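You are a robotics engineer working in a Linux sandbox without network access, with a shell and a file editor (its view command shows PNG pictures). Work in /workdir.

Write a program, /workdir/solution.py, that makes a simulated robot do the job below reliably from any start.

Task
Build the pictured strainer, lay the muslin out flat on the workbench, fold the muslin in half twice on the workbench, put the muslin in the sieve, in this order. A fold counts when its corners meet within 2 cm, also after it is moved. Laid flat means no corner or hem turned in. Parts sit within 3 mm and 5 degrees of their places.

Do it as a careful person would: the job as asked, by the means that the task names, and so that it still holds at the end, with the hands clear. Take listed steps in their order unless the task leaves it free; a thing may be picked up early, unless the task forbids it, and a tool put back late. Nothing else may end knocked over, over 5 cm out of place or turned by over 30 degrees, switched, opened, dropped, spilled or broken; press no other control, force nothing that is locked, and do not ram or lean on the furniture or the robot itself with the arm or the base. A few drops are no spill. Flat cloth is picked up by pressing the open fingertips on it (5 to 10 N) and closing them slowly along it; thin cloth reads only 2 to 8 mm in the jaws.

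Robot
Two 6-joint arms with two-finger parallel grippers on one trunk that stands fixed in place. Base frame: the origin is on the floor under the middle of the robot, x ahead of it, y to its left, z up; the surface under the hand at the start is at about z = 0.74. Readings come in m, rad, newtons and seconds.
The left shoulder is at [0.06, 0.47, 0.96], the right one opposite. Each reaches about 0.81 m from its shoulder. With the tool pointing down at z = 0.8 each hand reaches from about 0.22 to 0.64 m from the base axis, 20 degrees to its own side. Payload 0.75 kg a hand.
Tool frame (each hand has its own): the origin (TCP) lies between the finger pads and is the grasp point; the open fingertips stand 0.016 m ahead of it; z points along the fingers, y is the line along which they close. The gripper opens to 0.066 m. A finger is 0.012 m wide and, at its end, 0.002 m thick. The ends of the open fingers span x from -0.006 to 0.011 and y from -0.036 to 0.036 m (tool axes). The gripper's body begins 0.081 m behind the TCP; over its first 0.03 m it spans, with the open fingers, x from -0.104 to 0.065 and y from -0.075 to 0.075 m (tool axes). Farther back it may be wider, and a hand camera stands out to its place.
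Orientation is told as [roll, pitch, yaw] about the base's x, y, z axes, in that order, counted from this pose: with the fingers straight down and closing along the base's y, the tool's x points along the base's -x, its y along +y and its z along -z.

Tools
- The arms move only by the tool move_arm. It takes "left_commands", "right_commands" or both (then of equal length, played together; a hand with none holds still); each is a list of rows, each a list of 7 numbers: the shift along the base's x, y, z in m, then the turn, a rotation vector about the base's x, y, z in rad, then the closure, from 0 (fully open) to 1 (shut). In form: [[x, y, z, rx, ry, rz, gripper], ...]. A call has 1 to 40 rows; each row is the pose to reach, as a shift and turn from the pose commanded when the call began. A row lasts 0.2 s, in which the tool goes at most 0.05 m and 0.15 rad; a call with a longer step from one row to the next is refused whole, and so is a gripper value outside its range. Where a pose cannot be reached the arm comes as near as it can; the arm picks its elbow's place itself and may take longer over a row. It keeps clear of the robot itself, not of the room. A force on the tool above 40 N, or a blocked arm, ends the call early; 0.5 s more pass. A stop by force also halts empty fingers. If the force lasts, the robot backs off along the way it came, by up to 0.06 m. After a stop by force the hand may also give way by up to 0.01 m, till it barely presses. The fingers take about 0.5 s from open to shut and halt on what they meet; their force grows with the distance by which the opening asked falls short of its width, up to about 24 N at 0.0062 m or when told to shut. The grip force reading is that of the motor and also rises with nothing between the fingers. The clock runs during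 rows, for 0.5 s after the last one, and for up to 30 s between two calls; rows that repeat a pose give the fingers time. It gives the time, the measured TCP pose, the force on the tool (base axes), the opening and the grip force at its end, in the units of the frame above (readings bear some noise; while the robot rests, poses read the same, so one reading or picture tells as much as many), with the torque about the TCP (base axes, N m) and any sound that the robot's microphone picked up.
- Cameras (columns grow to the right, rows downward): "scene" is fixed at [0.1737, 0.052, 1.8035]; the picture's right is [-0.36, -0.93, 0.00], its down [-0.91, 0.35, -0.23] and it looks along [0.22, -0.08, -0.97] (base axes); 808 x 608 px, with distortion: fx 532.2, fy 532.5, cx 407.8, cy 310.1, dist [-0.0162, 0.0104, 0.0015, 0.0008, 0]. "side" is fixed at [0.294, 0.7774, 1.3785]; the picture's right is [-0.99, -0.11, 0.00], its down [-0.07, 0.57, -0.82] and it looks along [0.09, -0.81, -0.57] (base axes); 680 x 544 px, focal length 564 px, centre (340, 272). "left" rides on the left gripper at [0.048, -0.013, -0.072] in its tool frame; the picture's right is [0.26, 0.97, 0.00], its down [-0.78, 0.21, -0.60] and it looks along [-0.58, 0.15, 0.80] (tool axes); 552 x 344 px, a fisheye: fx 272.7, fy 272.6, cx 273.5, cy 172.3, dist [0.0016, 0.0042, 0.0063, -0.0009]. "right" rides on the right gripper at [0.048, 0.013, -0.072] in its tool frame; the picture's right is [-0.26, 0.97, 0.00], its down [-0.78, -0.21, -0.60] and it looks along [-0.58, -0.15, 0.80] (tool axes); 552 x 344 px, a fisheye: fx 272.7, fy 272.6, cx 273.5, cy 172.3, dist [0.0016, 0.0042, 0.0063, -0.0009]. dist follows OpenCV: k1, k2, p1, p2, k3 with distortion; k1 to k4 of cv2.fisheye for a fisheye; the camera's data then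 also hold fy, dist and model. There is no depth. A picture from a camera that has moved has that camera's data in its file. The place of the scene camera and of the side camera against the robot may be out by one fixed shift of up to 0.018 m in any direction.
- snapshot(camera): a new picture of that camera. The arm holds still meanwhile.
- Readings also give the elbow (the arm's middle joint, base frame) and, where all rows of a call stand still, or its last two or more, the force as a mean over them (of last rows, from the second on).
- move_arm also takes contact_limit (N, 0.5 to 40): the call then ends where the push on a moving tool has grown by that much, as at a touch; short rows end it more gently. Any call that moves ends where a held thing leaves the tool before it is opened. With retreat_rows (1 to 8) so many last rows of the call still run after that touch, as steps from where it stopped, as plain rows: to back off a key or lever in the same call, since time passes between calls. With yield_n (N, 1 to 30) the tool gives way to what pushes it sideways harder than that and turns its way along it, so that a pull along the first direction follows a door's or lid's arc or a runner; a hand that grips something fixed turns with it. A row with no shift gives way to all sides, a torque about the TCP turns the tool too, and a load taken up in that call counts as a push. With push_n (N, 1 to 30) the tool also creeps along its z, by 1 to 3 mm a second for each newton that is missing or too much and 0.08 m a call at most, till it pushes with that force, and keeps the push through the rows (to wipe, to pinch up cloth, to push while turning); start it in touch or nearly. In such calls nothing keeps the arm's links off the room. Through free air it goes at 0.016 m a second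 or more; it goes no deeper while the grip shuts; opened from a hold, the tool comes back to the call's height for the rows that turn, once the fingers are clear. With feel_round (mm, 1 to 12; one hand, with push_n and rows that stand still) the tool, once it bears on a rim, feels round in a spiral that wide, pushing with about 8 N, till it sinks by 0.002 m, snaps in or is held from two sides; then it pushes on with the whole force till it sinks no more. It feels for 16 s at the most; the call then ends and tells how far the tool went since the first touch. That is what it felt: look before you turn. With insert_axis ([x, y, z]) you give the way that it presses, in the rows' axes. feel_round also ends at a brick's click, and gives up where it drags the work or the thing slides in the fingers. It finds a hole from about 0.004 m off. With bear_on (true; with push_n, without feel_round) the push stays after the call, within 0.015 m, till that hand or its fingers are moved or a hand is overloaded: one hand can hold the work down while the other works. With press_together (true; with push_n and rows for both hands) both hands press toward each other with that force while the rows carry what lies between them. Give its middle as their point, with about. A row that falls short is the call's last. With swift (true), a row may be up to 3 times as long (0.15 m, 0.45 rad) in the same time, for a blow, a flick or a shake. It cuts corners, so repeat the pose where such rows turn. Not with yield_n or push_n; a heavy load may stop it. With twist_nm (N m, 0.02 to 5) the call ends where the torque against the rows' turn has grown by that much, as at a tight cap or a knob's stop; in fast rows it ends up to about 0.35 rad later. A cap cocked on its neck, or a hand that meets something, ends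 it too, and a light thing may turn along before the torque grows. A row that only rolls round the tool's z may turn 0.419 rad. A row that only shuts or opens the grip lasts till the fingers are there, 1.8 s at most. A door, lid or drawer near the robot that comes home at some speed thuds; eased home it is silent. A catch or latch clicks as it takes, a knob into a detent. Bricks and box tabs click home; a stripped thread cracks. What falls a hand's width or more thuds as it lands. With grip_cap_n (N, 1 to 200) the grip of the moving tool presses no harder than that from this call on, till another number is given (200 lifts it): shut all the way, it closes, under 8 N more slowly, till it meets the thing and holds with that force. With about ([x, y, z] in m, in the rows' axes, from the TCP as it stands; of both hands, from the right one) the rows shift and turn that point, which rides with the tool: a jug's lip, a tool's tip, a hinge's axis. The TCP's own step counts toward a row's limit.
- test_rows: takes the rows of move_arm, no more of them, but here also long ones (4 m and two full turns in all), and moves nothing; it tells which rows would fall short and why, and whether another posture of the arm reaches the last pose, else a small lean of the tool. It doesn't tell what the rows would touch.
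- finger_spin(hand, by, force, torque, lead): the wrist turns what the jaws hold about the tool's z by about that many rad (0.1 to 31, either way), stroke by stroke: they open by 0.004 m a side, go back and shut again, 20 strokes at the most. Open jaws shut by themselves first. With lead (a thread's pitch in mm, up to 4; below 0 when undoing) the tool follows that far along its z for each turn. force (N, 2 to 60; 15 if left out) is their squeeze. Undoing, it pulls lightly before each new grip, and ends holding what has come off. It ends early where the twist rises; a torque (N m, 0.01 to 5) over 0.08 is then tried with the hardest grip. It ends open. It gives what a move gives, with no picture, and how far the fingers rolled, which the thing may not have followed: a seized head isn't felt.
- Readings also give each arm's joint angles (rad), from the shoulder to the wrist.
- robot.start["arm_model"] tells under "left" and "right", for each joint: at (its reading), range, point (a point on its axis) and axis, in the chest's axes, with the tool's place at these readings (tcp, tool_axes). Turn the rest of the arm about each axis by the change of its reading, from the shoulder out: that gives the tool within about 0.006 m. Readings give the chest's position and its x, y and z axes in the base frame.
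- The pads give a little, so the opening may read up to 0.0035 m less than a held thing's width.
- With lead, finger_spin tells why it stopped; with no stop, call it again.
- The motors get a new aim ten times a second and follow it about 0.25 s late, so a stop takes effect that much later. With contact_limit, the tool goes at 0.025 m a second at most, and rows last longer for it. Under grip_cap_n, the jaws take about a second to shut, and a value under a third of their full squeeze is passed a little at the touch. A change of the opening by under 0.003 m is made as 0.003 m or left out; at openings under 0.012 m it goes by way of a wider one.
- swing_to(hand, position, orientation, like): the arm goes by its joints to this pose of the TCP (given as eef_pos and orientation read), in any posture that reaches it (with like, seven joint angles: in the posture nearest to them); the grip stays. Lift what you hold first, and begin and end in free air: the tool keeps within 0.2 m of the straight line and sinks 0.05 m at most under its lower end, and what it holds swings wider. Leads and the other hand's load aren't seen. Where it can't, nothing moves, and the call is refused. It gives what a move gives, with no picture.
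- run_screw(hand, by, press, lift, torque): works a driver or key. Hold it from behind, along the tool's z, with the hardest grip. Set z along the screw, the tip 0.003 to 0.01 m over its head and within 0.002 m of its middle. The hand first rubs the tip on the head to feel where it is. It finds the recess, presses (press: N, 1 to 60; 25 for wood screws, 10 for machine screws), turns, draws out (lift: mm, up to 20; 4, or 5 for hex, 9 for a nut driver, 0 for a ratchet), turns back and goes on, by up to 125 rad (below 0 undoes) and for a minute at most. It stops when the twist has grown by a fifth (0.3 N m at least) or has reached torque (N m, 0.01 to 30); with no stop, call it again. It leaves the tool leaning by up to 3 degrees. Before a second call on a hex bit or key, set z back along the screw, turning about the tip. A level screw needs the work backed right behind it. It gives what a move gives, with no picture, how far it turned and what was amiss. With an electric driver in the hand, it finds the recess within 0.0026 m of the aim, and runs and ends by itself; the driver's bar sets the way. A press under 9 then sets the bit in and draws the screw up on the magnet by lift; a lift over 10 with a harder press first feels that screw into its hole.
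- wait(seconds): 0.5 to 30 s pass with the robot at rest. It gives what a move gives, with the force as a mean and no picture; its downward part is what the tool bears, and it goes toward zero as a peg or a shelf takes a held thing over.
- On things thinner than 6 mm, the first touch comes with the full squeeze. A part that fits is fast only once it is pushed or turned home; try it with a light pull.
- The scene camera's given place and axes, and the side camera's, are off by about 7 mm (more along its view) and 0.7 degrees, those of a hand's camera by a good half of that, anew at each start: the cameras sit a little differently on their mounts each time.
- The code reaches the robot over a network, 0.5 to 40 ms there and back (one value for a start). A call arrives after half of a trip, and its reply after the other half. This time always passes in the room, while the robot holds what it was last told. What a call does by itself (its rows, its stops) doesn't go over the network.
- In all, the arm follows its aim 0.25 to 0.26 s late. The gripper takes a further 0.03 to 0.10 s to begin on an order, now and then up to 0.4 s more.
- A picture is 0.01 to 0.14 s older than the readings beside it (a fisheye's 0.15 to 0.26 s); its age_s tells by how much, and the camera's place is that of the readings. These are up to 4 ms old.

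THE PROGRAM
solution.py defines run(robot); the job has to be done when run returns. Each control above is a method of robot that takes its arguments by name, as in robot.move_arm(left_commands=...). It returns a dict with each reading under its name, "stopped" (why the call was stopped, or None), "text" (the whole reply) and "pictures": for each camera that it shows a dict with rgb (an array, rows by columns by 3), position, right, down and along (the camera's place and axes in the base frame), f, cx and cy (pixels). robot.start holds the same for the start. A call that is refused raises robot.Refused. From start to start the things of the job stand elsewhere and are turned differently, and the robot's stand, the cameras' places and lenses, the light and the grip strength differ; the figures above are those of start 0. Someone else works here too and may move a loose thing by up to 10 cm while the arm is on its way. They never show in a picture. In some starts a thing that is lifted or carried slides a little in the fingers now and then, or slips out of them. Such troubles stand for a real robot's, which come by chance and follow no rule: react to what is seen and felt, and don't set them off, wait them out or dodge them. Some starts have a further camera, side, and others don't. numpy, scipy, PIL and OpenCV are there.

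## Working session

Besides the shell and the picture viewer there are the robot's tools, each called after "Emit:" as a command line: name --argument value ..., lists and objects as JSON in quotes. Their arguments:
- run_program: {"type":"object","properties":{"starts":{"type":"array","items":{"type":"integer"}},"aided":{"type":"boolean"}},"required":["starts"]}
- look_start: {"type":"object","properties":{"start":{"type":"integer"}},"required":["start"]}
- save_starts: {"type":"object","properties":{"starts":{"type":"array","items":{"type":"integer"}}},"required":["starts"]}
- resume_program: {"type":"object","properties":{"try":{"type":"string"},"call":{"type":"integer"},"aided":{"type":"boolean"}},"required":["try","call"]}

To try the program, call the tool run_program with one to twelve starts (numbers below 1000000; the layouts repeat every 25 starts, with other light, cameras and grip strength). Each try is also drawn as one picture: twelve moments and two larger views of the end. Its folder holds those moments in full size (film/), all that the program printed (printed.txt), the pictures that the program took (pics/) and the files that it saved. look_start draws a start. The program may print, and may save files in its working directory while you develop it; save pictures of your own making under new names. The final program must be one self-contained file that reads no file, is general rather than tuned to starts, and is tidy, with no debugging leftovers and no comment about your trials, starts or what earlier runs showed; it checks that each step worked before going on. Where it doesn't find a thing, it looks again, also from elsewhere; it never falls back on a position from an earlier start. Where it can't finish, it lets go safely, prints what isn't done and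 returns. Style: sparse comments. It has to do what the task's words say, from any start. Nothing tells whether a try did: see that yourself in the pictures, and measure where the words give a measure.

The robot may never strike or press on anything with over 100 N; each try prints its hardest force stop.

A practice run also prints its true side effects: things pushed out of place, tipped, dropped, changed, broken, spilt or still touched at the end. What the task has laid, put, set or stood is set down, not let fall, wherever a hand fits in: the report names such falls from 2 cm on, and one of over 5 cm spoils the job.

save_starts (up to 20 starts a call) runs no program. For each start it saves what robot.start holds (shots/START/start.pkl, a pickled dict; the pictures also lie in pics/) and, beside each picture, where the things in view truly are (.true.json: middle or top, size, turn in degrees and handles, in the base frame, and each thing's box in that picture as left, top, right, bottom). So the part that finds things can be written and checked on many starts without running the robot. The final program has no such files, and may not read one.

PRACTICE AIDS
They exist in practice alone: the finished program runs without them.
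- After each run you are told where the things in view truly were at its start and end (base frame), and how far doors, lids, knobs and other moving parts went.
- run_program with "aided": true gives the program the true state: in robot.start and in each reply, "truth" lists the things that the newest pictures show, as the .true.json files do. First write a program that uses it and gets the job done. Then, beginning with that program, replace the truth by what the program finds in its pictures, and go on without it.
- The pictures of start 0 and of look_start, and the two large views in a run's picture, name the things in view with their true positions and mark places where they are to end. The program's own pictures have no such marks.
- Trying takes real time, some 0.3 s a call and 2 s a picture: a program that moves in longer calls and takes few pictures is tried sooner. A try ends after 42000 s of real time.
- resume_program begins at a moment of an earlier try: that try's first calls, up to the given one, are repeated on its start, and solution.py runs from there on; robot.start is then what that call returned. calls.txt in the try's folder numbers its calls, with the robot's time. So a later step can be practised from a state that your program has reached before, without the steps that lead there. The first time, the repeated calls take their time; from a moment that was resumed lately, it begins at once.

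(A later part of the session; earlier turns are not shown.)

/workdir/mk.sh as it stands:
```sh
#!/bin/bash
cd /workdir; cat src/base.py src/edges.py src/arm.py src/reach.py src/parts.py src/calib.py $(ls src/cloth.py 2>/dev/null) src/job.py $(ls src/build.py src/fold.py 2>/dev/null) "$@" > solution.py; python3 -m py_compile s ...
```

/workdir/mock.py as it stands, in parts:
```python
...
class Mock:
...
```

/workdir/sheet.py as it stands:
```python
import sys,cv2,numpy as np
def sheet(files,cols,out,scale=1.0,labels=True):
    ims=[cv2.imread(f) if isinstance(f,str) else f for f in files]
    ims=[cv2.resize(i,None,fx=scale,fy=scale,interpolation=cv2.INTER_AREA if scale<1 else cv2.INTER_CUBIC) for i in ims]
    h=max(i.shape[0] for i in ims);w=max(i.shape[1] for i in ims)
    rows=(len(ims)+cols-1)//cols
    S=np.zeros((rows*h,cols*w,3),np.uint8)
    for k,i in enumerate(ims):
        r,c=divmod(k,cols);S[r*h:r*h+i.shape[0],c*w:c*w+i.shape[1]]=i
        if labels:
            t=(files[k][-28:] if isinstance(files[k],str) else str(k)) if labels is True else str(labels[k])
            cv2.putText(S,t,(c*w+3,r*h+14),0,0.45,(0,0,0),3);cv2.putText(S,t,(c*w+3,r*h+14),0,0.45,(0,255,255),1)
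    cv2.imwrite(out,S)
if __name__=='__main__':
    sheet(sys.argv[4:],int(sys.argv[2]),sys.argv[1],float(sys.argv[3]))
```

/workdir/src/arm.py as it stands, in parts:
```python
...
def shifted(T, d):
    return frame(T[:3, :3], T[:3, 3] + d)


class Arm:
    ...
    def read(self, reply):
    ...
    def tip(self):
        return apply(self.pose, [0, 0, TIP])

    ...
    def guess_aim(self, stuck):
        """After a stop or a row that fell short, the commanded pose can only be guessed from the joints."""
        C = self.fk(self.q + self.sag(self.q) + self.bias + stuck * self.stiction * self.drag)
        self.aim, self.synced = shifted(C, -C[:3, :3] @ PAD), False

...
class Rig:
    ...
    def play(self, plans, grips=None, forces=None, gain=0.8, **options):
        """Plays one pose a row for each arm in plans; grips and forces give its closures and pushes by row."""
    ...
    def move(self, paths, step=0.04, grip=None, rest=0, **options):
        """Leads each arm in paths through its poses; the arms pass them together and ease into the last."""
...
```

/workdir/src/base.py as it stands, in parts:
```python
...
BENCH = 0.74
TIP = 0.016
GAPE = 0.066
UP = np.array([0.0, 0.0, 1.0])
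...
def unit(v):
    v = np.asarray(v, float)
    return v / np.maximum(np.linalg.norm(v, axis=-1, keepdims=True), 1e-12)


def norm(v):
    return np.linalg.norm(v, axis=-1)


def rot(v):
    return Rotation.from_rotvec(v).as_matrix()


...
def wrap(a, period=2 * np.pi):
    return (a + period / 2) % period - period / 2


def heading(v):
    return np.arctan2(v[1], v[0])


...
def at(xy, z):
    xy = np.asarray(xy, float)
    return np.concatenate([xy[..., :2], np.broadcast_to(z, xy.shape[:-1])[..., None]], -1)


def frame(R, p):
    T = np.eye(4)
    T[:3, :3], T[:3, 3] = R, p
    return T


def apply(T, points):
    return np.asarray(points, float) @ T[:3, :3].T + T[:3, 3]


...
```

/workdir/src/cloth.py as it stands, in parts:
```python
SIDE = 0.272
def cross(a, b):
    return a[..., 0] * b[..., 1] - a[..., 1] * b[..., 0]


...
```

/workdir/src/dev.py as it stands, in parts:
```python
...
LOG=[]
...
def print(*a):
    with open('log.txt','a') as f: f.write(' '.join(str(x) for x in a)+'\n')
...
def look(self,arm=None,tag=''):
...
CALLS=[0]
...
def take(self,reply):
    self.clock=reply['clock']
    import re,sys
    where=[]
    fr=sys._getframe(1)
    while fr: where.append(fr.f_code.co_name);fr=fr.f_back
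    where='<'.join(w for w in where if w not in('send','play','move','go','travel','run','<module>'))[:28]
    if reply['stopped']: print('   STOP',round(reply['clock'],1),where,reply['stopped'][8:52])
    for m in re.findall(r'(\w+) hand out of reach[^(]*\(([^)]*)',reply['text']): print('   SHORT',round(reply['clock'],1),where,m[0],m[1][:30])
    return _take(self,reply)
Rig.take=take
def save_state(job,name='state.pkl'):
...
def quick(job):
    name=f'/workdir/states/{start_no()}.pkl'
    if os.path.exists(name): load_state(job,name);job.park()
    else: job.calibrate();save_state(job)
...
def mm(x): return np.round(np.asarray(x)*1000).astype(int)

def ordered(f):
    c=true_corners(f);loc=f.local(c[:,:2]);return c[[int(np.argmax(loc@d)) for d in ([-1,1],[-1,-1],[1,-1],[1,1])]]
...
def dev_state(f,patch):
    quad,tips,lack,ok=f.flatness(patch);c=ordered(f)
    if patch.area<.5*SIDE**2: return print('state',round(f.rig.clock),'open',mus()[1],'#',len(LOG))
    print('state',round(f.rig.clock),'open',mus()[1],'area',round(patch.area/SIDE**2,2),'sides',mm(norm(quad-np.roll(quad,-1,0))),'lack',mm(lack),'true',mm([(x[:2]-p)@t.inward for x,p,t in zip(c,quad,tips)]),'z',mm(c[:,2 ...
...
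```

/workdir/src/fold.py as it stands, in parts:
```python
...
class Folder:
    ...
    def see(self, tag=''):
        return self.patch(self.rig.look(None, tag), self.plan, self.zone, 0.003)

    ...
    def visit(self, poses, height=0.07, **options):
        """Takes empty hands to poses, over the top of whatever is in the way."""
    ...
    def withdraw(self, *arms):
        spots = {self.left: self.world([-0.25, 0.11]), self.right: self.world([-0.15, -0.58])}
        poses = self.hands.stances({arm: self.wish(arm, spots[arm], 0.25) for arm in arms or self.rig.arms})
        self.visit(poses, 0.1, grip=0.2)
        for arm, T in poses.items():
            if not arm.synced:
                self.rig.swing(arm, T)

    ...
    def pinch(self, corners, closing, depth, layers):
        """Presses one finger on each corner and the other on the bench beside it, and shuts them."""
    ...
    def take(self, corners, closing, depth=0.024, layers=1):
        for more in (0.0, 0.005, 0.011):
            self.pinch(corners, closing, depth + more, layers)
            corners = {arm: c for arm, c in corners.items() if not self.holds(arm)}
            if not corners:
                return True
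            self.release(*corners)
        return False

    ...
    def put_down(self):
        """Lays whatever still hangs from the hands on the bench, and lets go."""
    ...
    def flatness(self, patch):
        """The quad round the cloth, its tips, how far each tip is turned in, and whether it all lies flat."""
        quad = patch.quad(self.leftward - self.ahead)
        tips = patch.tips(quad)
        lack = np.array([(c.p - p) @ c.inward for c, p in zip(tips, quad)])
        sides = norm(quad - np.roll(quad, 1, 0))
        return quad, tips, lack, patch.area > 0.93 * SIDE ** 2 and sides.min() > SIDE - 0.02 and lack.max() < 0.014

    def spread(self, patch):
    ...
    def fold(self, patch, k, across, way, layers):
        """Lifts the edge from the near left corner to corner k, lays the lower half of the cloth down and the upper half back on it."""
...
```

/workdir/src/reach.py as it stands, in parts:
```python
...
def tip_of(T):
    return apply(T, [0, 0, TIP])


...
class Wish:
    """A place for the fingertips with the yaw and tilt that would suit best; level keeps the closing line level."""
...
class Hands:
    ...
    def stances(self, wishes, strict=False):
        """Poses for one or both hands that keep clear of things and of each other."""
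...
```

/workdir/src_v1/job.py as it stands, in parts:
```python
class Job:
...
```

View /workdir/v/a.png

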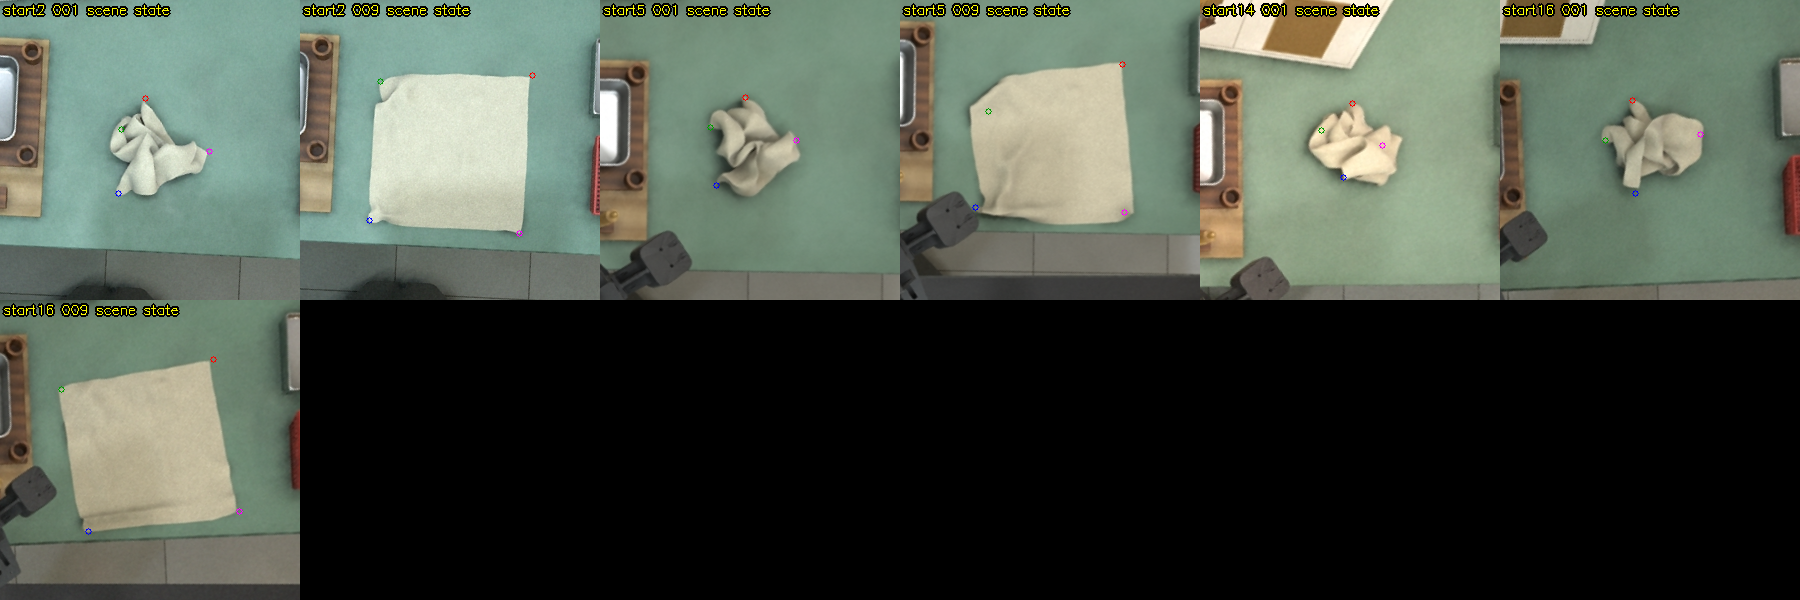

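```bash
cd /workdir; python3 - <<'P'
import re
s=open('src/arm.py').read()
s=s.replace("""                if reply['stopped']:
                    arm.aim, arm.synced = arm.told, False
                elif arm in short:
                    arm.guess_aim(0.5)""","""                if reply['stopped'] or arm in short:
                    arm.guess_aim(0.0 if reply['stopped'] else 0.5)""")
open('src/arm.py','w').write(s)
s=open('src/fold.py').read()
s=s.replace("""            self.pinch(corners, closing, depth + more, layers)
""","""            try:
                self.pinch(corners, closing, depth + more, layers)
            except Failure:
                return False
""")
open('src/fold.py','w').write(s)
P
cat > src/exp15.py <<'P'

def blade(f,arm,p,way):
    facing=f.facing(arm,p);yaw=facing+wrap(heading(way)-np.pi/2-facing,np.pi)
    w=Wish(at(p,BENCH),yaw,[0,0],level=True,turns=(-0.6,0.6),flip=True)
    return f.hands.stances({arm:w})[arm]
def put(T,xy,z=0.0): return shifted(T,at(xy-tip_of(T)[:2],z))
def stroke(f,arm,T,a,b,N=4.0,mu=0.6):
    rig=f.rig;n=int(np.ceil(norm(b-a)/0.008));way=at(unit(b-a),0.0)
    rig.move({arm:[shifted(arm.pose,max(0.015+BENCH-arm.tip[2],0)*UP),put(T,a,0.015),put(T,a,0.004)]},0.025,grip=0.97)
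    poses=[put(T,a)]*3+[put(T,a+(b-a)*k/n) for k in range(1,n+1)]+[put(T,b)]*2
    F=[0*UP,-N/2*UP,-N*UP]+[-N*UP+mu*N*way]*(n+1)+[-N*UP]
    rig.play({arm:poses},None,{arm:F},dogged=True)
    got=(arm.tip[:2]-a)@way[:2];fz=arm.force[2]
    rig.move({arm:[put(T,b,0.02)]},0.012,dogged=True,gain=0)
    return mm(got),round(fz)
def wipe(f,arm,T,a,out,N=4.0,span=0.064,roll=0.0):
    rig=f.rig;e=at(T[:2,1]*np.sign(T[:2,1]@out),0.0)
    rig.move({arm:[shifted(arm.pose,max(0.015+BENCH-arm.tip[2],0)*UP),put(T,a,0.015),put(T,a,0.004)]},0.025,grip=0.95)
    s=np.r_[0,0,0,np.linspace(0,1,9)[1:],1,1];w=0.0033+s*(span-0.0033)
    def pose(x):
        R=rot(-roll/max(x,0.02)*np.cross(e,UP)*-1)@T[:3,:3];tip=tip_of(put(T,a))+e*(x-0.0033)/2
        return frame(R,tip-TIP*R[:,2])
    rig.play({arm:[pose(x) for x in w]},{arm:1-w/GAPE},{arm:np.r_[0,.5,np.ones(len(w)-2)][:,None]*-N*UP},dogged=True)
    fz=arm.force[2];rig.look(arm,'wiped')
    rig.move({arm:[shifted(pose(span),0.02*UP)]},0.012,dogged=True,gain=0)
    return round(fz)
def peek(f,arm,T,p,tag):
    f.visit({arm:shifted(put(T,p,0.05),-0.02*at(T[:2,2],0.0))},0.04,grip=0.0);f.rig.look(arm,tag)
def corner_state(f,k,p,inward):
    c=ordered(f)[k];return mm([(c[:2]-p)@inward,c[2]-BENCH])
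def dress(f,rounds=2):
    arm=f.right
    for r in range(rounds):
        patch=f.see('state');dev_state(f,patch)
        if patch.area<.7*SIDE**2: return
        quad,tips,lack,ok=f.flatness(patch);c=ordered(f);did=0
        for k in range(4):
            p,inward=quad[k],tips[k].inward;true=(c[k,:2]-p)@inward
            if true<0.011 and c[k,2]<BENCH+0.006: continue
            under=true>1.4*lack[k] and lack[k]>0.01 and c[k,2]<BENCH+0.0028
            T=blade(f,arm,p+0.03*inward,inward);did=1
            peek(f,arm,T,p+0.02*inward,'before');out=['  k',k,'UNDER' if under else 'top',corner_state(f,k,p,inward)]
            if under:
                a=tips[k].p+0.005*inward;fl=true-lack[k]
                out+=[stroke(f,arm,T,a,a+1.3*fl*inward)];peek(f,arm,T,p+0.03*inward,'u1');out+=[corner_state(f,k,p,inward)]
                a=a+0.6*fl*inward
                out+=[stroke(f,arm,T,a,a+1.0*fl*inward)];peek(f,arm,T,p+0.03*inward,'u2');out+=[corner_state(f,k,p,inward)]
                c2=ordered(f)[k,:2];a=c2+0.012*inward
                out+=[stroke(f,arm,T,a,p+0.012*inward)];peek(f,arm,T,p+0.02*inward,'u3');out+=[corner_state(f,k,p,inward)]
            out+=[wipe(f,arm,T,p+max(0.056,true+0.015)*inward,-inward)];peek(f,arm,T,p+0.02*inward,'after');out+=[corner_state(f,k,p,inward)]
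            print(*out,'#',len(LOG))
        if not did: return
        f.withdraw(arm)
    dev_state(f,f.see('state'))
def run(robot):
    job=Job(robot);quick(job)
    f=Folder(job);f.follow=0.0;rig=job.rig
    f.hands.obstacles=np.vstack([f.hands.obstacles,apply(f.bench,[[-0.161,w,z] for w in (-.03,.03,.09,.15) for z in np.arange(0.02,0.13,0.02)])])
    try:
        f.withdraw()
        for _ in range(4):
            patch=f.see('state');dev_state(f,patch)
            if patch.area>.8*SIDE**2: break
            f.spread(patch);f.put_down()
        print('calls',CALLS[0])
        dress(f)
    except Failure as e:
        import traceback;print('FAIL',e,f.hands.why,[x.name for x in traceback.extract_tb(e.__traceback__)])
P
./mk.sh src/dev.py src/exp15.py; cat mock.py
```

```text
# kinematic smoke test: python3 mock.py RUN first_snap [later snaps...]
import sys,os,pickle,glob,copy,numpy as np
run=sys.argv[1];n=int(run.split('start')[1]);snaps=[pickle.load(open(f'/workdir/runs/{run}/snap{int(k):03d}.pkl','rb')) for k in sys.argv[2:]]
exec(open('/workdir/solution.py').read().replace('def run(robot)','def run_(robot)'))
os.makedirs(f'/tmp/mock_start{n}',exist_ok=True);os.chdir(f'/tmp/mock_start{n}');open('log.txt','w')
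class Mock:
    class Refused(Exception): pass
    def __init__(s):
        s.start=pickle.load(open(f'/workdir/shots/{n%25}/start.pkl','rb'));s.r={k:v for k,v in s.start.items() if k!='pictures'};s.arms={a:Arm(a,s.start) for a in('left','right')};s.T={a:x.told for a,x in s.arms.items()};s.k=0;s.r['clock']=0
    def put(s,a,T,g=None):
        s.T[a]=T;A=s.arms[a];q=A.ik(shifted(T,T[:3,:3]@PAD),A.q);q=q-A.sag(q)-A.bias;A.q=q;M=A.fk(q);M=shifted(M,-M[:3,:3]@PAD)
        s.r[a+'_eef_pos']=M[:3,3];s.r[a+'_orientation']=Rotation.from_matrix(M[:3,:3]@DOWN).as_euler('xyz');s.r[a+'_joint angles']=np.insert(q*[-A.side,1,1,-A.side,1,-A.side],2,0)
        if g is not None: s.r[a+'_width']=max((1-g)*GAPE,.0017)
    def move_arm(s,**k):
        for a in s.arms:
            rows=k.get(a+'_commands')
            if rows:
                R=np.array(rows);assert len(R)<=40 and norm(np.diff(np.vstack([np.zeros(3),R[:,:3]]),axis=0)).max()<.0501 and R[:,6].max()<=1 and R[:,6].min()>=0
                s.put(a,frame(rot(R[-1,3:6])@s.T[a][:3,:3],s.T[a][:3,3]+R[-1,:3]),R[-1,6]);m=len(R)
        s.r['clock']+=.2*m+.5;return dict(s.r,stopped=None,text='')
    def swing_to(s,hand,position,orientation,like):
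        s.put(hand,frame(Rotation.from_euler('xyz',orientation).as_matrix()@DOWN,position));return dict(s.r,stopped=None,text='')
    def wait(s,seconds): return dict(s.r,stopped=None,text='')
    def snapshot(s,camera):
        if camera=='side': raise s.Refused()
        if camera!='scene': return dict(pictures={camera:s.start['pictures'][camera]})
        x=snaps[min(s.k,len(snaps)-1)];s.k+=1
        return dict(pictures={camera:x[2]},truth=x[3])
robot=Mock();job=Job(robot);load_state(job,f'/workdir/states/{n}.pkl');job.park()
import time;t=time.time()
try: cloth(job)
finally: sys.stdout.write(open('log.txt').read()+f'cpu {time.time()-t:.1f}\n')
```

```bash
cd /workdir; cat > mock2.py <<'P'
import sys
s=open('/workdir/mock.py').read()
s=s[:s.index('robot=Mock()')]+"""
robot=Mock()
import time;t=time.time()
_q=quick
try: run_(robot)
finally: sys.stdout.write(open('log.txt').read()+f'cpu {time.time()-t:.1f}\\n')
"""
exec(s)
P
python3 mock2.py 024_start5 9 2>&1 | cut -c1-200 | tail
```

```text
state 3 open 0.89 area 0.93 sides [266 291 278 237] lack [ 1 25  3 42] true [ 2 38  3 65] z [ 1 22  1  1] False # 1
calls 0
state 3 open 0.89 area 0.93 sides [266 291 278 237] lack [ 1 25  3 42] true [ 2 38  3 65] z [ 1 22  1  1] False # 2
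  k 1 top [38 22] 0 [38 22] # 5
  k 3 UNDER [65  1] (np.int64(31), 0) [65  1] (np.int64(24), 0) [65  1] (np.int64(62), 0) [65  1] 0 [65  1] # 11
state 50 open 0.89 area 0.93 sides [266 291 278 237] lack [ 1 25  3 42] true [ 2 38  3 65] z [ 1 22  1  1] False # 12
  k 1 top [38 22] 0 [38 22] # 15
  k 3 UNDER [65  1] (np.int64(32), 0) [65  1] (np.int64(25), 0) [65  1] (np.int64(62), 0) [65  1] 0 [65  1] # 21
state 98 open 0.89 area 0.93 sides [266 291 278 237] lack [ 1 25  3 42] true [ 2 38  3 65] z [ 1 22  1  1] False # 22
cpu 1.2
```

Emit:
run_program --starts '[2,5,11,14,16,20]' --aided true

```text
start 2: the program ran to its end; ended at 78 s after 44 calls; force stops 0; side effects: none; picture: runs/026_start2/film.png
truly, at the start (base frame, m): bamboo leg middle [0.392, 0.387, 0.81], turned 87.0 degrees; bamboo leg middle [0.389, 0.327, 0.81], turned 87.0 degrees; bamboo leg middle [0.385, 0.267, 0.81], turned 87.0 degrees; bamboo leg middle [0.382, 0.207, 0.81], turned 87.0 degrees; sieve middle [0.557, 0.467, 0.772], turned -93.0 degrees; muslin middle [0.46, -0.065, 0.761], its own corners [[0.55, -0.058, 0.748], [0.495, -0.015, 0.741], [0.384, -0.01, 0.741], [0.458, -0.168, 0.741]], 22% lying open; workbench top [0.637, -0.043, 0.74], turned 87.0 degrees; sieve top [0.557, 0.467, 0.772], turned 87.0 degrees; parts board middle [0.515, 0.35, 0.75], turned -93.0 degrees; drip stand middle [0.543, 0.228, 0.771], turned -93.0 degrees; basket middle [0.397, -0.4, 0.765], turned -93.0 degrees
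truly, at the end (base frame, m): bamboo leg middle [0.392, 0.387, 0.81], turned 87.0 degrees; bamboo leg middle [0.389, 0.327, 0.81], turned 87.0 degrees; bamboo leg middle [0.385, 0.267, 0.81], turned 87.0 degrees; bamboo leg middle [0.382, 0.207, 0.81], turned 87.0 degrees; sieve middle [0.557, 0.467, 0.772], turned -93.0 degrees; muslin middle [0.441, -0.16, 0.743], its own corners [[0.591, -0.268, 0.741], [0.541, -0.003, 0.75], [0.29, -0.072, 0.743], [0.343, -0.287, 0.741]], 89% lying open; workbench top [0.637, -0.043, 0.74], turned 87.0 degrees; sieve top [0.557, 0.467, 0.772], turned 87.0 degrees; basket middle [0.397, -0.4, 0.765], turned -93.0 degrees; parts board middle [0.515, 0.35, 0.75], turned -93.0 degrees; steel platter middle [0.572, -0.41, 0.752], turned -93.0 degrees; drip stand middle [0.543, 0.228, 0.771], turned -93.0 degrees; small balance middle [0.496, -0.621, 0.772], turned -93.0 degrees; yellow key middle [0.416, -0.666, 0.773], slid to -0.0 (shut 0.0, open 0.002)
truly, parts that move: yellow key slides from 0 (shut) to 2 (open) mm: -0 at the start, -0 to -0 on the way, -0 at the end

start 5: the program ran to its end; ended at 106 s after 66 calls; force stops 0; side effects: none; picture: runs/026_start5/film.png
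truly, at the start (base frame, m): bamboo leg middle [0.338, 0.324, 0.81], turned 89.0 degrees; bamboo leg middle [0.336, 0.264, 0.81], turned 89.0 degrees; bamboo leg middle [0.335, 0.204, 0.81], turned 89.0 degrees; bamboo leg middle [0.334, 0.144, 0.81], turned 89.0 degrees; sieve middle [0.551, 0.4, 0.772], turned 178.0 degrees; muslin middle [0.461, -0.12, 0.76], its own corners [[0.552, -0.113, 0.741], [0.5, -0.052, 0.741], [0.399, -0.062, 0.741], [0.477, -0.2, 0.741]], 21% lying open; workbench top [0.599, -0.096, 0.74], turned 89.0 degrees; sieve top [0.551, 0.4, 0.772], turned -2.0 degrees; drip stand middle [0.495, 0.171, 0.771], turned -91.0 degrees; parts board middle [0.462, 0.292, 0.75], turned -91.0 degrees; basket middle [0.374, -0.462, 0.765], turned -91.0 degrees
truly, at the end (base frame, m): bamboo leg middle [0.338, 0.324, 0.81], turned 89.0 degrees; bamboo leg middle [0.336, 0.264, 0.81], turned 89.0 degrees; bamboo leg middle [0.335, 0.204, 0.81], turned 89.0 degrees; bamboo leg middle [0.334, 0.144, 0.81], turned 89.0 degrees; sieve middle [0.551, 0.4, 0.772], turned 178.0 degrees; muslin middle [0.455, -0.137, 0.742], its own corners [[0.576, -0.285, 0.741], [0.569, -0.037, 0.749], [0.337, 0.016, 0.741], [0.304, -0.257, 0.741]], 95% lying open; workbench top [0.599, -0.096, 0.74], turned 89.0 degrees; sieve top [0.551, 0.4, 0.772], turned -2.0 degrees; basket middle [0.374, -0.462, 0.765], turned -91.0 degrees; parts board middle [0.462, 0.292, 0.75], turned -91.0 degrees; steel platter middle [0.549, -0.465, 0.752], turned -91.0 degrees; drip stand middle [0.495, 0.171, 0.771], turned -91.0 degrees; small balance middle [0.482, -0.679, 0.772], turned -91.0 degrees; yellow key middle [0.403, -0.727, 0.773], slid to -0.0 (shut 0.0, open 0.002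)
truly, parts that move: yellow key slides from 0 (shut) to 2 (open) mm: -0 at the start, -0 to -0 on the way, -0 at the end

start 11: the program ran to its end; ended at 144 s after 103 calls; force stops 1, the hardest at 40 N; side effects: none; picture: runs/026_start11/film.png
truly, at the start (base frame, m): bamboo leg middle [0.335, 0.333, 0.81], turned 91.0 degrees; bamboo leg middle [0.336, 0.273, 0.81], turned 91.0 degrees; bamboo leg middle [0.337, 0.213, 0.81], turned 91.0 degrees; bamboo leg middle [0.338, 0.153, 0.81], turned 91.0 degrees; sieve middle [0.553, 0.444, 0.772], turned -10.0 degrees; muslin middle [0.397, -0.078, 0.762], its own corners [[0.46, -0.142, 0.754], [0.461, -0.054, 0.74], [0.344, 0.004, 0.742], [0.377, -0.147, 0.741]], 23% lying open; workbench top [0.61, -0.078, 0.74], turned 91.0 degrees; sieve top [0.553, 0.444, 0.772], turned 170.0 degrees; drip stand middle [0.497, 0.186, 0.771], turned -89.0 degrees; parts board middle [0.46, 0.305, 0.75], turned -89.0 degrees; basket middle [0.396, -0.451, 0.765], turned -89.0 degrees
truly, at the end (base frame, m): bamboo leg middle [0.335, 0.333, 0.81], turned 91.0 degrees; bamboo leg middle [0.336, 0.273, 0.81], turned 91.0 degrees; bamboo leg middle [0.337, 0.213, 0.81], turned 91.0 degrees; bamboo leg middle [0.338, 0.153, 0.81], turned 91.0 degrees; sieve middle [0.553, 0.444, 0.772], turned -10.0 degrees; muslin middle [0.329, -0.208, 0.729], its own corners [[0.425, -0.368, 0.741], [0.463, -0.107, 0.75], [0.265, -0.053, 0.699], [0.243, -0.308, 0.642]], 74% lying open; workbench top [0.61, -0.078, 0.74], turned 91.0 degrees; sieve top [0.553, 0.444, 0.772], turned 170.0 degrees; basket middle [0.396, -0.451, 0.765], turned -89.0 degrees; parts board middle [0.46, 0.305, 0.75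], turned -89.0 degrees; steel platter middle [0.571, -0.448, 0.752], turned -89.0 degrees; drip stand middle [0.497, 0.186, 0.771], turned -89.0 degrees; small balance middle [0.511, -0.664, 0.772], turned -89.0 degrees; yellow key middle [0.433, -0.715, 0.773], slid to -0.0 (shut 0.0, open 0.002)
truly, parts that move: yellow key slides from 0 (shut) to 2 (open) mm: -0 at the start, -0 to -0 on the way, -0 at the end

start 14: the program ran to its end; ended at 182 s after 111 calls; force stops 1, the hardest at 54 N; side effects: none; picture: runs/026_start14/film.png
truly, at the start (base frame, m): bamboo leg middle [0.343, 0.343, 0.81], turned 90.0 degrees; bamboo leg middle [0.344, 0.283, 0.81], turned 90.0 degrees; bamboo leg middle [0.345, 0.223, 0.81], turned 90.0 degrees; bamboo leg middle [0.345, 0.164, 0.81], turned 90.0 degrees; sieve middle [0.554, 0.442, 0.772], turned 98.0 degrees; muslin middle [0.503, -0.109, 0.758], its own corners [[0.584, -0.113, 0.741], [0.537, -0.06, 0.741], [0.456, -0.097, 0.741], [0.51, -0.166, 0.741]], 20% lying open; workbench top [0.616, -0.069, 0.74], turned 90.0 degrees; sieve top [0.554, 0.442, 0.772], turned -82.0 degrees; drip stand middle [0.505, 0.195, 0.771], turned -90.0 degrees; parts board middle [0.469, 0.315, 0.75], turned -90.0 degrees; basket middle [0.4, -0.441, 0.765], turned -90.0 degrees
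truly, at the end (base frame, m): bamboo leg middle [0.343, 0.343, 0.81], turned 90.0 degrees; bamboo leg middle [0.344, 0.283, 0.81], turned 90.0 degrees; bamboo leg middle [0.345, 0.223, 0.81], turned 90.0 degrees; bamboo leg middle [0.345, 0.164, 0.81], turned 90.0 degrees; sieve middle [0.554, 0.442, 0.772], turned 98.0 degrees; muslin middle [0.324, -0.123, 0.745], its own corners [[0.495, -0.118, 0.741], [0.283, 0.035, 0.749], [0.29, -0.083, 0.745], [0.383, -0.254, 0.741]], 63% lying open; workbench top [0.616, -0.069, 0.74], turned 90.0 degrees; sieve top [0.554, 0.442, 0.772], turned -82.0 degrees; basket middle [0.4, -0.441, 0.765], turned -90.0 degrees; parts board middle [0.469, 0.315, 0.75], turned -90.0 degrees; steel platter middle [0.575, -0.44, 0.752], turned -90.0 degrees; drip stand middle [0.505, 0.195, 0.771], turned -90.0 degrees; small balance middle [0.514, -0.655, 0.772], turned -90.0 degrees; yellow key middle [0.437, -0.706, 0.773], slid to -0.0 (shut 0.0, open 0.002)
truly, parts that move: yellow key slides from 0 (shut) to 2 (open) mm: -0 at the start, -0 to -0 on the way, -0 at the end

start 16: the program ran to its end; ended at 148 s after 94 calls; force stops 0; side effects: none; picture: runs/026_start16/film.png
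truly, at the start (base frame, m): bamboo leg middle [0.328, 0.351, 0.81], turned 92.0 degrees; bamboo leg middle [0.33, 0.291, 0.81], turned 92.0 degrees; bamboo leg middle [0.333, 0.231, 0.81], turned 92.0 degrees; bamboo leg middle [0.336, 0.171, 0.81], turned 92.0 degrees; sieve middle [0.512, 0.465, 0.772], turned -10.0 degrees; muslin middle [0.499, -0.123, 0.759], its own corners [[0.584, -0.093, 0.748], [0.516, -0.046, 0.741], [0.424, -0.097, 0.773], [0.525, -0.211, 0.74]], 21% lying open; workbench top [0.615, -0.052, 0.74], turned 92.0 degrees; sieve top [0.512, 0.465, 0.772], turned 170.0 degrees; parts board middle [0.454, 0.326, 0.75], turned -88.0 degrees; drip stand middle [0.494, 0.208, 0.771], turned -88.0 degrees; leaflet middle [0.778, 0.183, 0.873], turned -90.0 degrees
truly, at the end (base frame, m): bamboo leg middle [0.328, 0.351, 0.81], turned 92.0 degrees; bamboo leg middle [0.33, 0.291, 0.81], turned 92.0 degrees; bamboo leg middle [0.333, 0.231, 0.81], turned 92.0 degrees; bamboo leg middle [0.336, 0.171, 0.81], turned 92.0 degrees; sieve middle [0.512, 0.465, 0.772], turned -10.0 degrees; muslin middle [0.336, -0.187, 0.743], its own corners [[0.482, -0.09, 0.744], [0.411, -0.35, 0.741], [0.311, -0.283, 0.741], [0.276, -0.07, 0.747]], 72% lying open; workbench top [0.615, -0.052, 0.74], turned 92.0 degrees; sieve top [0.512, 0.465, 0.772], turned 170.0 degrees; basket middle [0.412, -0.432, 0.765], turned -88.0 degrees; parts board middle [0.454, 0.326, 0.75], turned -88.0 degrees; steel platter middle [0.587, -0.424, 0.752], turned -88.0 degrees; drip stand middle [0.494, 0.208, 0.771], turned -88.0 degrees; small balance middle [0.533, -0.641, 0.772], turned -88.0 degrees; yellow key middle [0.457, -0.695, 0.773], slid to -0.0 (shut 0.0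, open 0.002)
truly, parts that move: yellow key slides from 0 (shut) to 2 (open) mm: -0 at the start, -0 to -0 on the way, -0 at the end

start 20: the program ran to its end; ended at 238 s after 160 calls; force stops 3, the hardest at 55 N; side effects: none; picture: runs/026_start20/film.png
truly, at the start (base frame, m): bamboo leg middle [0.342, 0.341, 0.81], turned 88.0 degrees; bamboo leg middle [0.34, 0.281, 0.81], turned 88.0 degrees; bamboo leg middle [0.337, 0.221, 0.81], turned 88.0 degrees; bamboo leg middle [0.335, 0.161, 0.81], turned 88.0 degrees; sieve middle [0.52, 0.44, 0.772], turned -18.0 degrees; muslin middle [0.433, -0.11, 0.761], its own corners [[0.531, -0.112, 0.741], [0.467, -0.068, 0.741], [0.349, -0.044, 0.741], [0.49, -0.167, 0.743]], 24% lying open; workbench top [0.594, -0.085, 0.74], turned 88.0 degrees; sieve top [0.52, 0.44, 0.772], turned 162.0 degrees; parts board middle [0.466, 0.306, 0.75], turned -92.0 degrees; drip stand middle [0.496, 0.184, 0.771], turned -92.0 degrees; leaflet middle [0.779, 0.148, 0.873], turned -98.0 degrees
truly, at the end (base frame, m): bamboo leg middle [0.342, 0.341, 0.81], turned 88.0 degrees; bamboo leg middle [0.34, 0.281, 0.81], turned 88.0 degrees; bamboo leg middle [0.337, 0.221, 0.81], turned 88.0 degrees; bamboo leg middle [0.335, 0.161, 0.81], turned 88.0 degrees; sieve middle [0.52, 0.44, 0.772], turned -18.0 degrees; muslin middle [0.495, -0.08, 0.743], its own corners [[0.49, -0.266, 0.741], [0.629, -0.045, 0.741], [0.443, 0.071, 0.741], [0.479, -0.138, 0.741]], 69% lying open; workbench top [0.594, -0.085, 0.74], turned 88.0 degrees; sieve top [0.52, 0.44, 0.772], turned 162.0 degrees; basket middle [0.36, -0.445, 0.765], turned -92.0 degrees; parts board middle [0.466, 0.306,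 0.75], turned -92.0 degrees; steel platter middle [0.535, -0.453, 0.752], turned -92.0 degrees; drip stand middle [0.496, 0.184, 0.771], turned -92.0 degrees; small balance middle [0.463, -0.665, 0.772], turned -92.0 degrees; yellow key middle [0.383, -0.712, 0.773], slid to -0.0 (shut 0.0, open 0.002)
truly, parts that move: yellow key slides from 0 (shut) to 2 (open) mm: -0 at the start, -0 to -0 on the way, -0 at the end
```

```bash
cd /workdir; for s in 2 5 11 14 16 20; do echo == $s; cat runs/026_start$s/log.txt | sed 's/np.int64//g; s/  */ /g' | cut -c1-150; done
```

```text
== 2
state 6 open 0.22 # 1
 STOP 14.9 pinch<take<spread<_run_code< in row 6 (right hand): the held thing left t
 STOP 16.8 pinch<take<spread<_run_code< in row 2 (left hand): the held thing left th
 pinch l w1.6 tip[19 87] e0 r w1.6 tip[ 1 129] e74 # 5
 hang 25 drag 70 z [ 27 71 274 282] l w1.6 h285 r w1.6 h283
state 39 open 0.86 area 0.87 sides [230 254 276 270] lack [14 -8 9 36] true [ 9 2 4 37] z [3 1 1 1] False # 8
calls 0
state 39 open 0.86 area 0.87 sides [229 253 276 270] lack [14 -8 10 36] true [ 9 2 3 37] z [3 1 1 1] False # 9
 k 3 top [37 1] 11 [ 5 10] # 12
state 58 open 0.89 area 0.9 sides [238 257 276 268] lack [12 -5 7 9] true [7 7 3 9] z [ 3 1 1 10] False # 13
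 k 3 top [ 9 10] 11 [11 10] # 16
state 78 open 0.89 area 0.9 sides [241 257 272 268] lack [15 -4 7 9] true [7 8 2 9] z [ 3 1 1 10] False # 17
== 5
state 7 open 0.21 # 1
 pinch r w2.0 tip[ 6 91] e-61 # 3
state 23 open 0.5 area 0.52 sides [240 245 124 228] lack [30 28 24 2] true [15 23 20 2] z [5 2 1 1] False # 4
 pinch l w1.6 tip[ 16 183] e-12 r w1.6 tip[ 6 197] e50 # 8
 hang 46 drag 60 z [ 40 71 286 288] l w1.8 h287 r w1.6 h288
state 56 open 0.9 area 0.95 sides [298 275 226 271] lack [28 10 2 8] true [21 16 2 30] z [1 1 1 9] False # 11
calls 0
state 56 open 0.9 area 0.95 sides [299 275 225 271] lack [28 10 2 8] true [22 17 2 30] z [1 1 1 9] False # 12
 k 0 top [22 1] 6 [5 1] # 15
 k 1 top [17 1] -2 [-20 1] # 18
 k 3 top [43 9] 9 [2 9] # 21
state 91 open 0.94 area 0.99 sides [282 276 256 279] lack [ 6 3 0 29] true [ 4 6 1 45] z [1 1 1 9] False # 22
 k 3 top [45 9] 12 [17 9] # 25
state 106 open 0.95 area 1.0 sides [283 276 255 279] lack [ 6 4 1 21] true [ 4 6 2 34] z [1 1 1 9] False # 26
== 11
state 9 open 0.23 # 1
 pinch l w1.6 tip[ 4 104] e-12 r w0.0 tip[26 79] e81 # 5
 STOP 26.6 pinch<take<spread<_run_code< in row 9 (right hand): the force on the tool
 pinch r w0.0 tip[26 81] e81 # 7
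 pinch r w0.0 tip[27 83] e76 # 9
state 46 open 0.24 # 10
 STOP 54.5 pinch<take<spread<_run_code< in row 6 (left hand): the held thing left th
 pinch l w1.8 tip[ 8 97] e-24 r w0.7 tip[ 18 118] e4 # 14
 pinch r w1.7 tip[ 21 108] e4 # 16
 hang 72 drag 70 z [ 57 77 279 290] l w1.8 h283 r w1.6 h291
state 85 open 0.86 area 0.91 sides [278 221 275 263] lack [ 6 4 3 14] true [ 0 38 5 17] z [ 1 2 1 10] False # 19
calls 0
state 85 open 0.86 area 0.91 sides [278 221 276 264] lack [ 7 3 3 14] true [ 0 37 5 17] z [ 1 2 1 10] False # 20
 k 1 top [37 2] 1 [-22 2] # 23
 k 3 top [60 10] 12 [60 10] # 26
state 110 open 0.85 area 0.88 sides [282 219 275 253] lack [ 9 4 3 16] true [ 6 27 4 17] z [19 2 1 10] False # 27
 k 0 top [ 6 19] 8 [-22 15] # 30
 k 1 top [32 2] -4 [-14 -98] # 33
 k 3 top [73 10] 10 [73 10] # 36
state 144 open 0.74 area 0.69 sides [279 207 274 214] lack [ 1 38 7 16] true [-10 33 4 17] z [-41 -98 1 10] False # 37
== 14
state 9 open 0.2 # 1
 pinch r w1.5 tip[27 73] e-29 # 3
state 30 open 0.34 # 4
 STOP 37.9 pinch<take<spread<_run_code< in row 5 (left hand): the held thing left th
 STOP 39.7 pinch<take<spread<_run_code< in row 3 (left hand): the held thing left th
 pinch l w1.9 tip[ 16 153] e-0 r w1.5 tip[ 8 126] e64 # 8
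 hang 48 drag 70 z [ 63 126 254 278] l w2.3 h288 r w1.5 h281
state 60 open 0.72 area 0.73 sides [232 204 280 217] lack [ 16 -10 9 22] true [ 62 -10 1 27] z [1 1 1 9] False # 11
 STOP 67.6 pinch<take<spread<_run_code< in row 4 (right hand): the force on the tool
 pinch l w2.3 tip[ 29 163] e-0 r w1.9 tip[ 15 179] e10 # 15
 hang 77 drag 70 z [ 89 128 265 283] l w2.3 h286 r w1.9 h286
state 89 open 0.72 area 0.73 sides [246 205 281 202] lack [15 -7 6 20] true [ 48 -12 0 24] z [1 1 1 9] False # 18
 pinch l w1.9 tip[ 34 145] e0 r w1.9 tip[ 19 176] e8 # 22
 hang 109 drag 70 z [ 68 151 227 282] l w1.9 h292 r w1.5 h286
calls 0
state 120 open 0.7 area 0.71 sides [257 214 277 183] lack [12 5 5 18] true [95 6 -2 22] z [1 1 1 9] False # 25
 SHORT 140.9 stroke<dress<_run_code<_run_ right row 8: joint 2 at its end (1 i
 SHORT 141.6 stroke<dress<_run_code<_run_ right row 1: joint 2 at its end (1 i
 SHORT 142.3 stroke<dress<_run_code<_run_ right row 1: joint 2 at its end (1 i
 SHORT 143.1 stroke<dress<_run_code<_run_ right row 1: joint 2 at its end (1 i
 SHORT 143.8 stroke<dress<_run_code<_run_ right row 1: joint 2 at its end (1 i
 SHORT 144.5 stroke<dress<_run_code<_run_ right row 1: joint 2 at its end (1 i
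 SHORT 145.2 stroke<dress<_run_code<_run_ right row 1: joint 2 at its end (1 i
 SHORT 145.9 stroke<dress<_run_code<_run_ right row 1: joint 2 at its end (1 i
 SHORT 146.7 stroke<dress<_run_code<_run_ right row 1: joint 2 at its end (1 i
 SHORT 147.4 stroke<dress<_run_code<_run_ right row 1: joint 2 at its end (1 i
 SHORT 148.1 stroke<dress<_run_code<_run_ right row 1: joint 2 at its end (1 i
 k 0 UNDER [95 1] ((114), 12) [156 9] ((74), 12) [174 9] ((221), 16) [11 16] 2 [-28 9] # 31
 k 3 top [122 1] 15 [122 1] # 34
state 182 open 0.63 area 0.55 sides [215 255 206 266] lack [ 14 123 4 10] true [ 19 212 4 4] z [9 1 1 1] False # 35
== 16
state 7 open 0.21 # 1
 pinch r w0.0 tip[33 89] e-54 # 3
 pinch r w0.7 tip[24 87] e-54 # 5
 pinch r w0.0 tip[39 92] e-54 # 7
state 38 open 0.21 # 8
 STOP 47.3 pinch<take<spread<_run_code< in row 7 (right hand): the held thing left t
 pinch l w2.8 tip[ 5 62] e23 r w1.6 tip[ 13 130] e104 # 12
 hang 61 drag 70 z [ 54 112 285 287] l w3.0 h285 r w1.6 h283
 STOP 64.0 lead<draw<lay<spread<_run_co in row 5 (left hand): the held thing left th
state 76 open 0.42 # 15
 STOP 82.3 pinch<take<fetch<spread<_run in row 7 (right hand): the held thing left t
 pinch r w1.8 tip[ 10 160] e-33 # 17
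state 92 open 0.46 # 18
 STOP 101.5 pinch<take<spread<_run_code< in row 5 (right hand): the held thing left t
 pinch l w1.8 tip[ 20 178] e-54 r w1.6 tip[54 63] e33 # 22
 hang 111 drag 70 z [ 65 137 201 288] l w1.8 h287 r w1.6 h284
calls 0
state 123 open 0.71 area 0.73 sides [277 165 273 228] lack [13 3 8 3] true [40 70 1 -1] z [4 0 1 5] False # 25
 k 0 top [40 4] 9 [33 4] # 28
 k 1 top [74 0] 2 [10 1] # 31
state 148 open 0.72 area 0.65 sides [277 213 273 218] lack [ 6 88 9 3] true [ 39 102 0 -2] z [7 1 1 4] False # 32
== 20
state 7 open 0.24 # 1
 pinch l w0.0 tip[42 90] e-0 r w1.6 tip[ 62 128] e37 # 5
 pinch l w1.6 tip[ 7 93] e-0 # 7
 hang 33 drag 65 z [ 60 123 208 279] l w1.6 h283 r w1.6 h289
state 44 open 0.72 area 0.73 sides [260 175 280 240] lack [-8 6 5 36] true [-3 98 6 58] z [1 1 1 1] False # 10
 STOP 50.8 pinch<take<spread<_run_code< in row 5 (left hand): the force on the tool 
 STOP 52.1 pinch<take<spread<_run_code< in row 2 (left hand): the force on the tool 
 pinch l w2.5 tip[ 9 170] e-11 r w1.6 tip[ 77 137] e-0 # 14
 hang 61 drag 65 z [ 63 144 221 277] l w2.5 h283 r w1.6 h288
state 73 open 0.72 area 0.73 sides [265 165 282 244] lack [-7 5 6 33] true [-4 89 7 50] z [2 1 1 1] False # 17
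 STOP 79.3 pinch<take<spread<_run_code< in row 5 (right hand): the force on the tool
 pinch l w1.8 tip[ 5 180] e-10 r w1.6 tip[ 77 128] e0 # 21
 hang 89 drag 65 z [ 58 163 224 285] l w1.8 h288 r w1.6 h289
state 101 open 0.7 area 0.71 sides [271 154 283 248] lack [ 2 5 6 43] true [-2 80 6 66] z [6 1 1 1] False # 24
 STOP 108.9 pinch<take<spread<_run_code< in row 6 (right hand): the held thing left t
 pinch l w2.3 tip[ 15 171] e-18 r w1.8 tip[ 74 116] e-0 # 28
 hang 122 drag 65 z [ 75 152 223 283] l w2.3 h288 r w1.8 h291
calls 0
state 134 open 0.71 area 0.73 sides [271 154 285 257] lack [ 3 5 5 38] true [ 1 81 5 60] z [8 1 1 1] False # 31
 k 0 top [1 8] 9 [-57 1] # 34
 k 1 top [85 1] 1 [32 1] # 37
 k 3 UNDER [81 1] ((26), 2) [81 1] ((21), 0) [87 1] ((99), 8) [1 1] 12 [-21 1] # 43
state 189 open 0.7 area 0.72 sides [253 155 290 258] lack [-3 5 7 47] true [-10 81 6 76] z [1 1 1 1] False # 44
 k 1 top [81 1] 0 [11 1] # 47
 SHORT 221.3 stroke<dress<_run_code<_run_ right row 15: joint 2 at its end (1 
 SHORT 222.1 stroke<dress<_run_code<_run_ right row 1: joint 2 at its end (1 i
 SHORT 222.8 stroke<dress<_run_code<_run_ right row 1: joint 2 at its end (1 i
 SHORT 223.5 stroke<dress<_run_code<_run_ right row 1: joint 2 at its end (1 i
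 SHORT 224.5 stroke<dress<_run_code<_run_ right row 2: joint 2 at its end (1 i
 SHORT 225.2 stroke<dress<_run_code<_run_ right row 1: joint 2 at its end (1 i
 k 3 UNDER [94 1] ((38), -3) [101 1] ((29), 1) [102 1] ((93), 11) [25 1] 10 [15 1] # 53
state 238 open 0.69 area 0.7 sides [266 168 274 240] lack [20 7 15 33] true [ 5 83 14 33] z [1 1 1 1] False # 54
```

```bash
cd /workdir; python3 show.py 8 230 scene:state runs/026_start{2,5,11,14,16,20}
```

```text
(no output)
```

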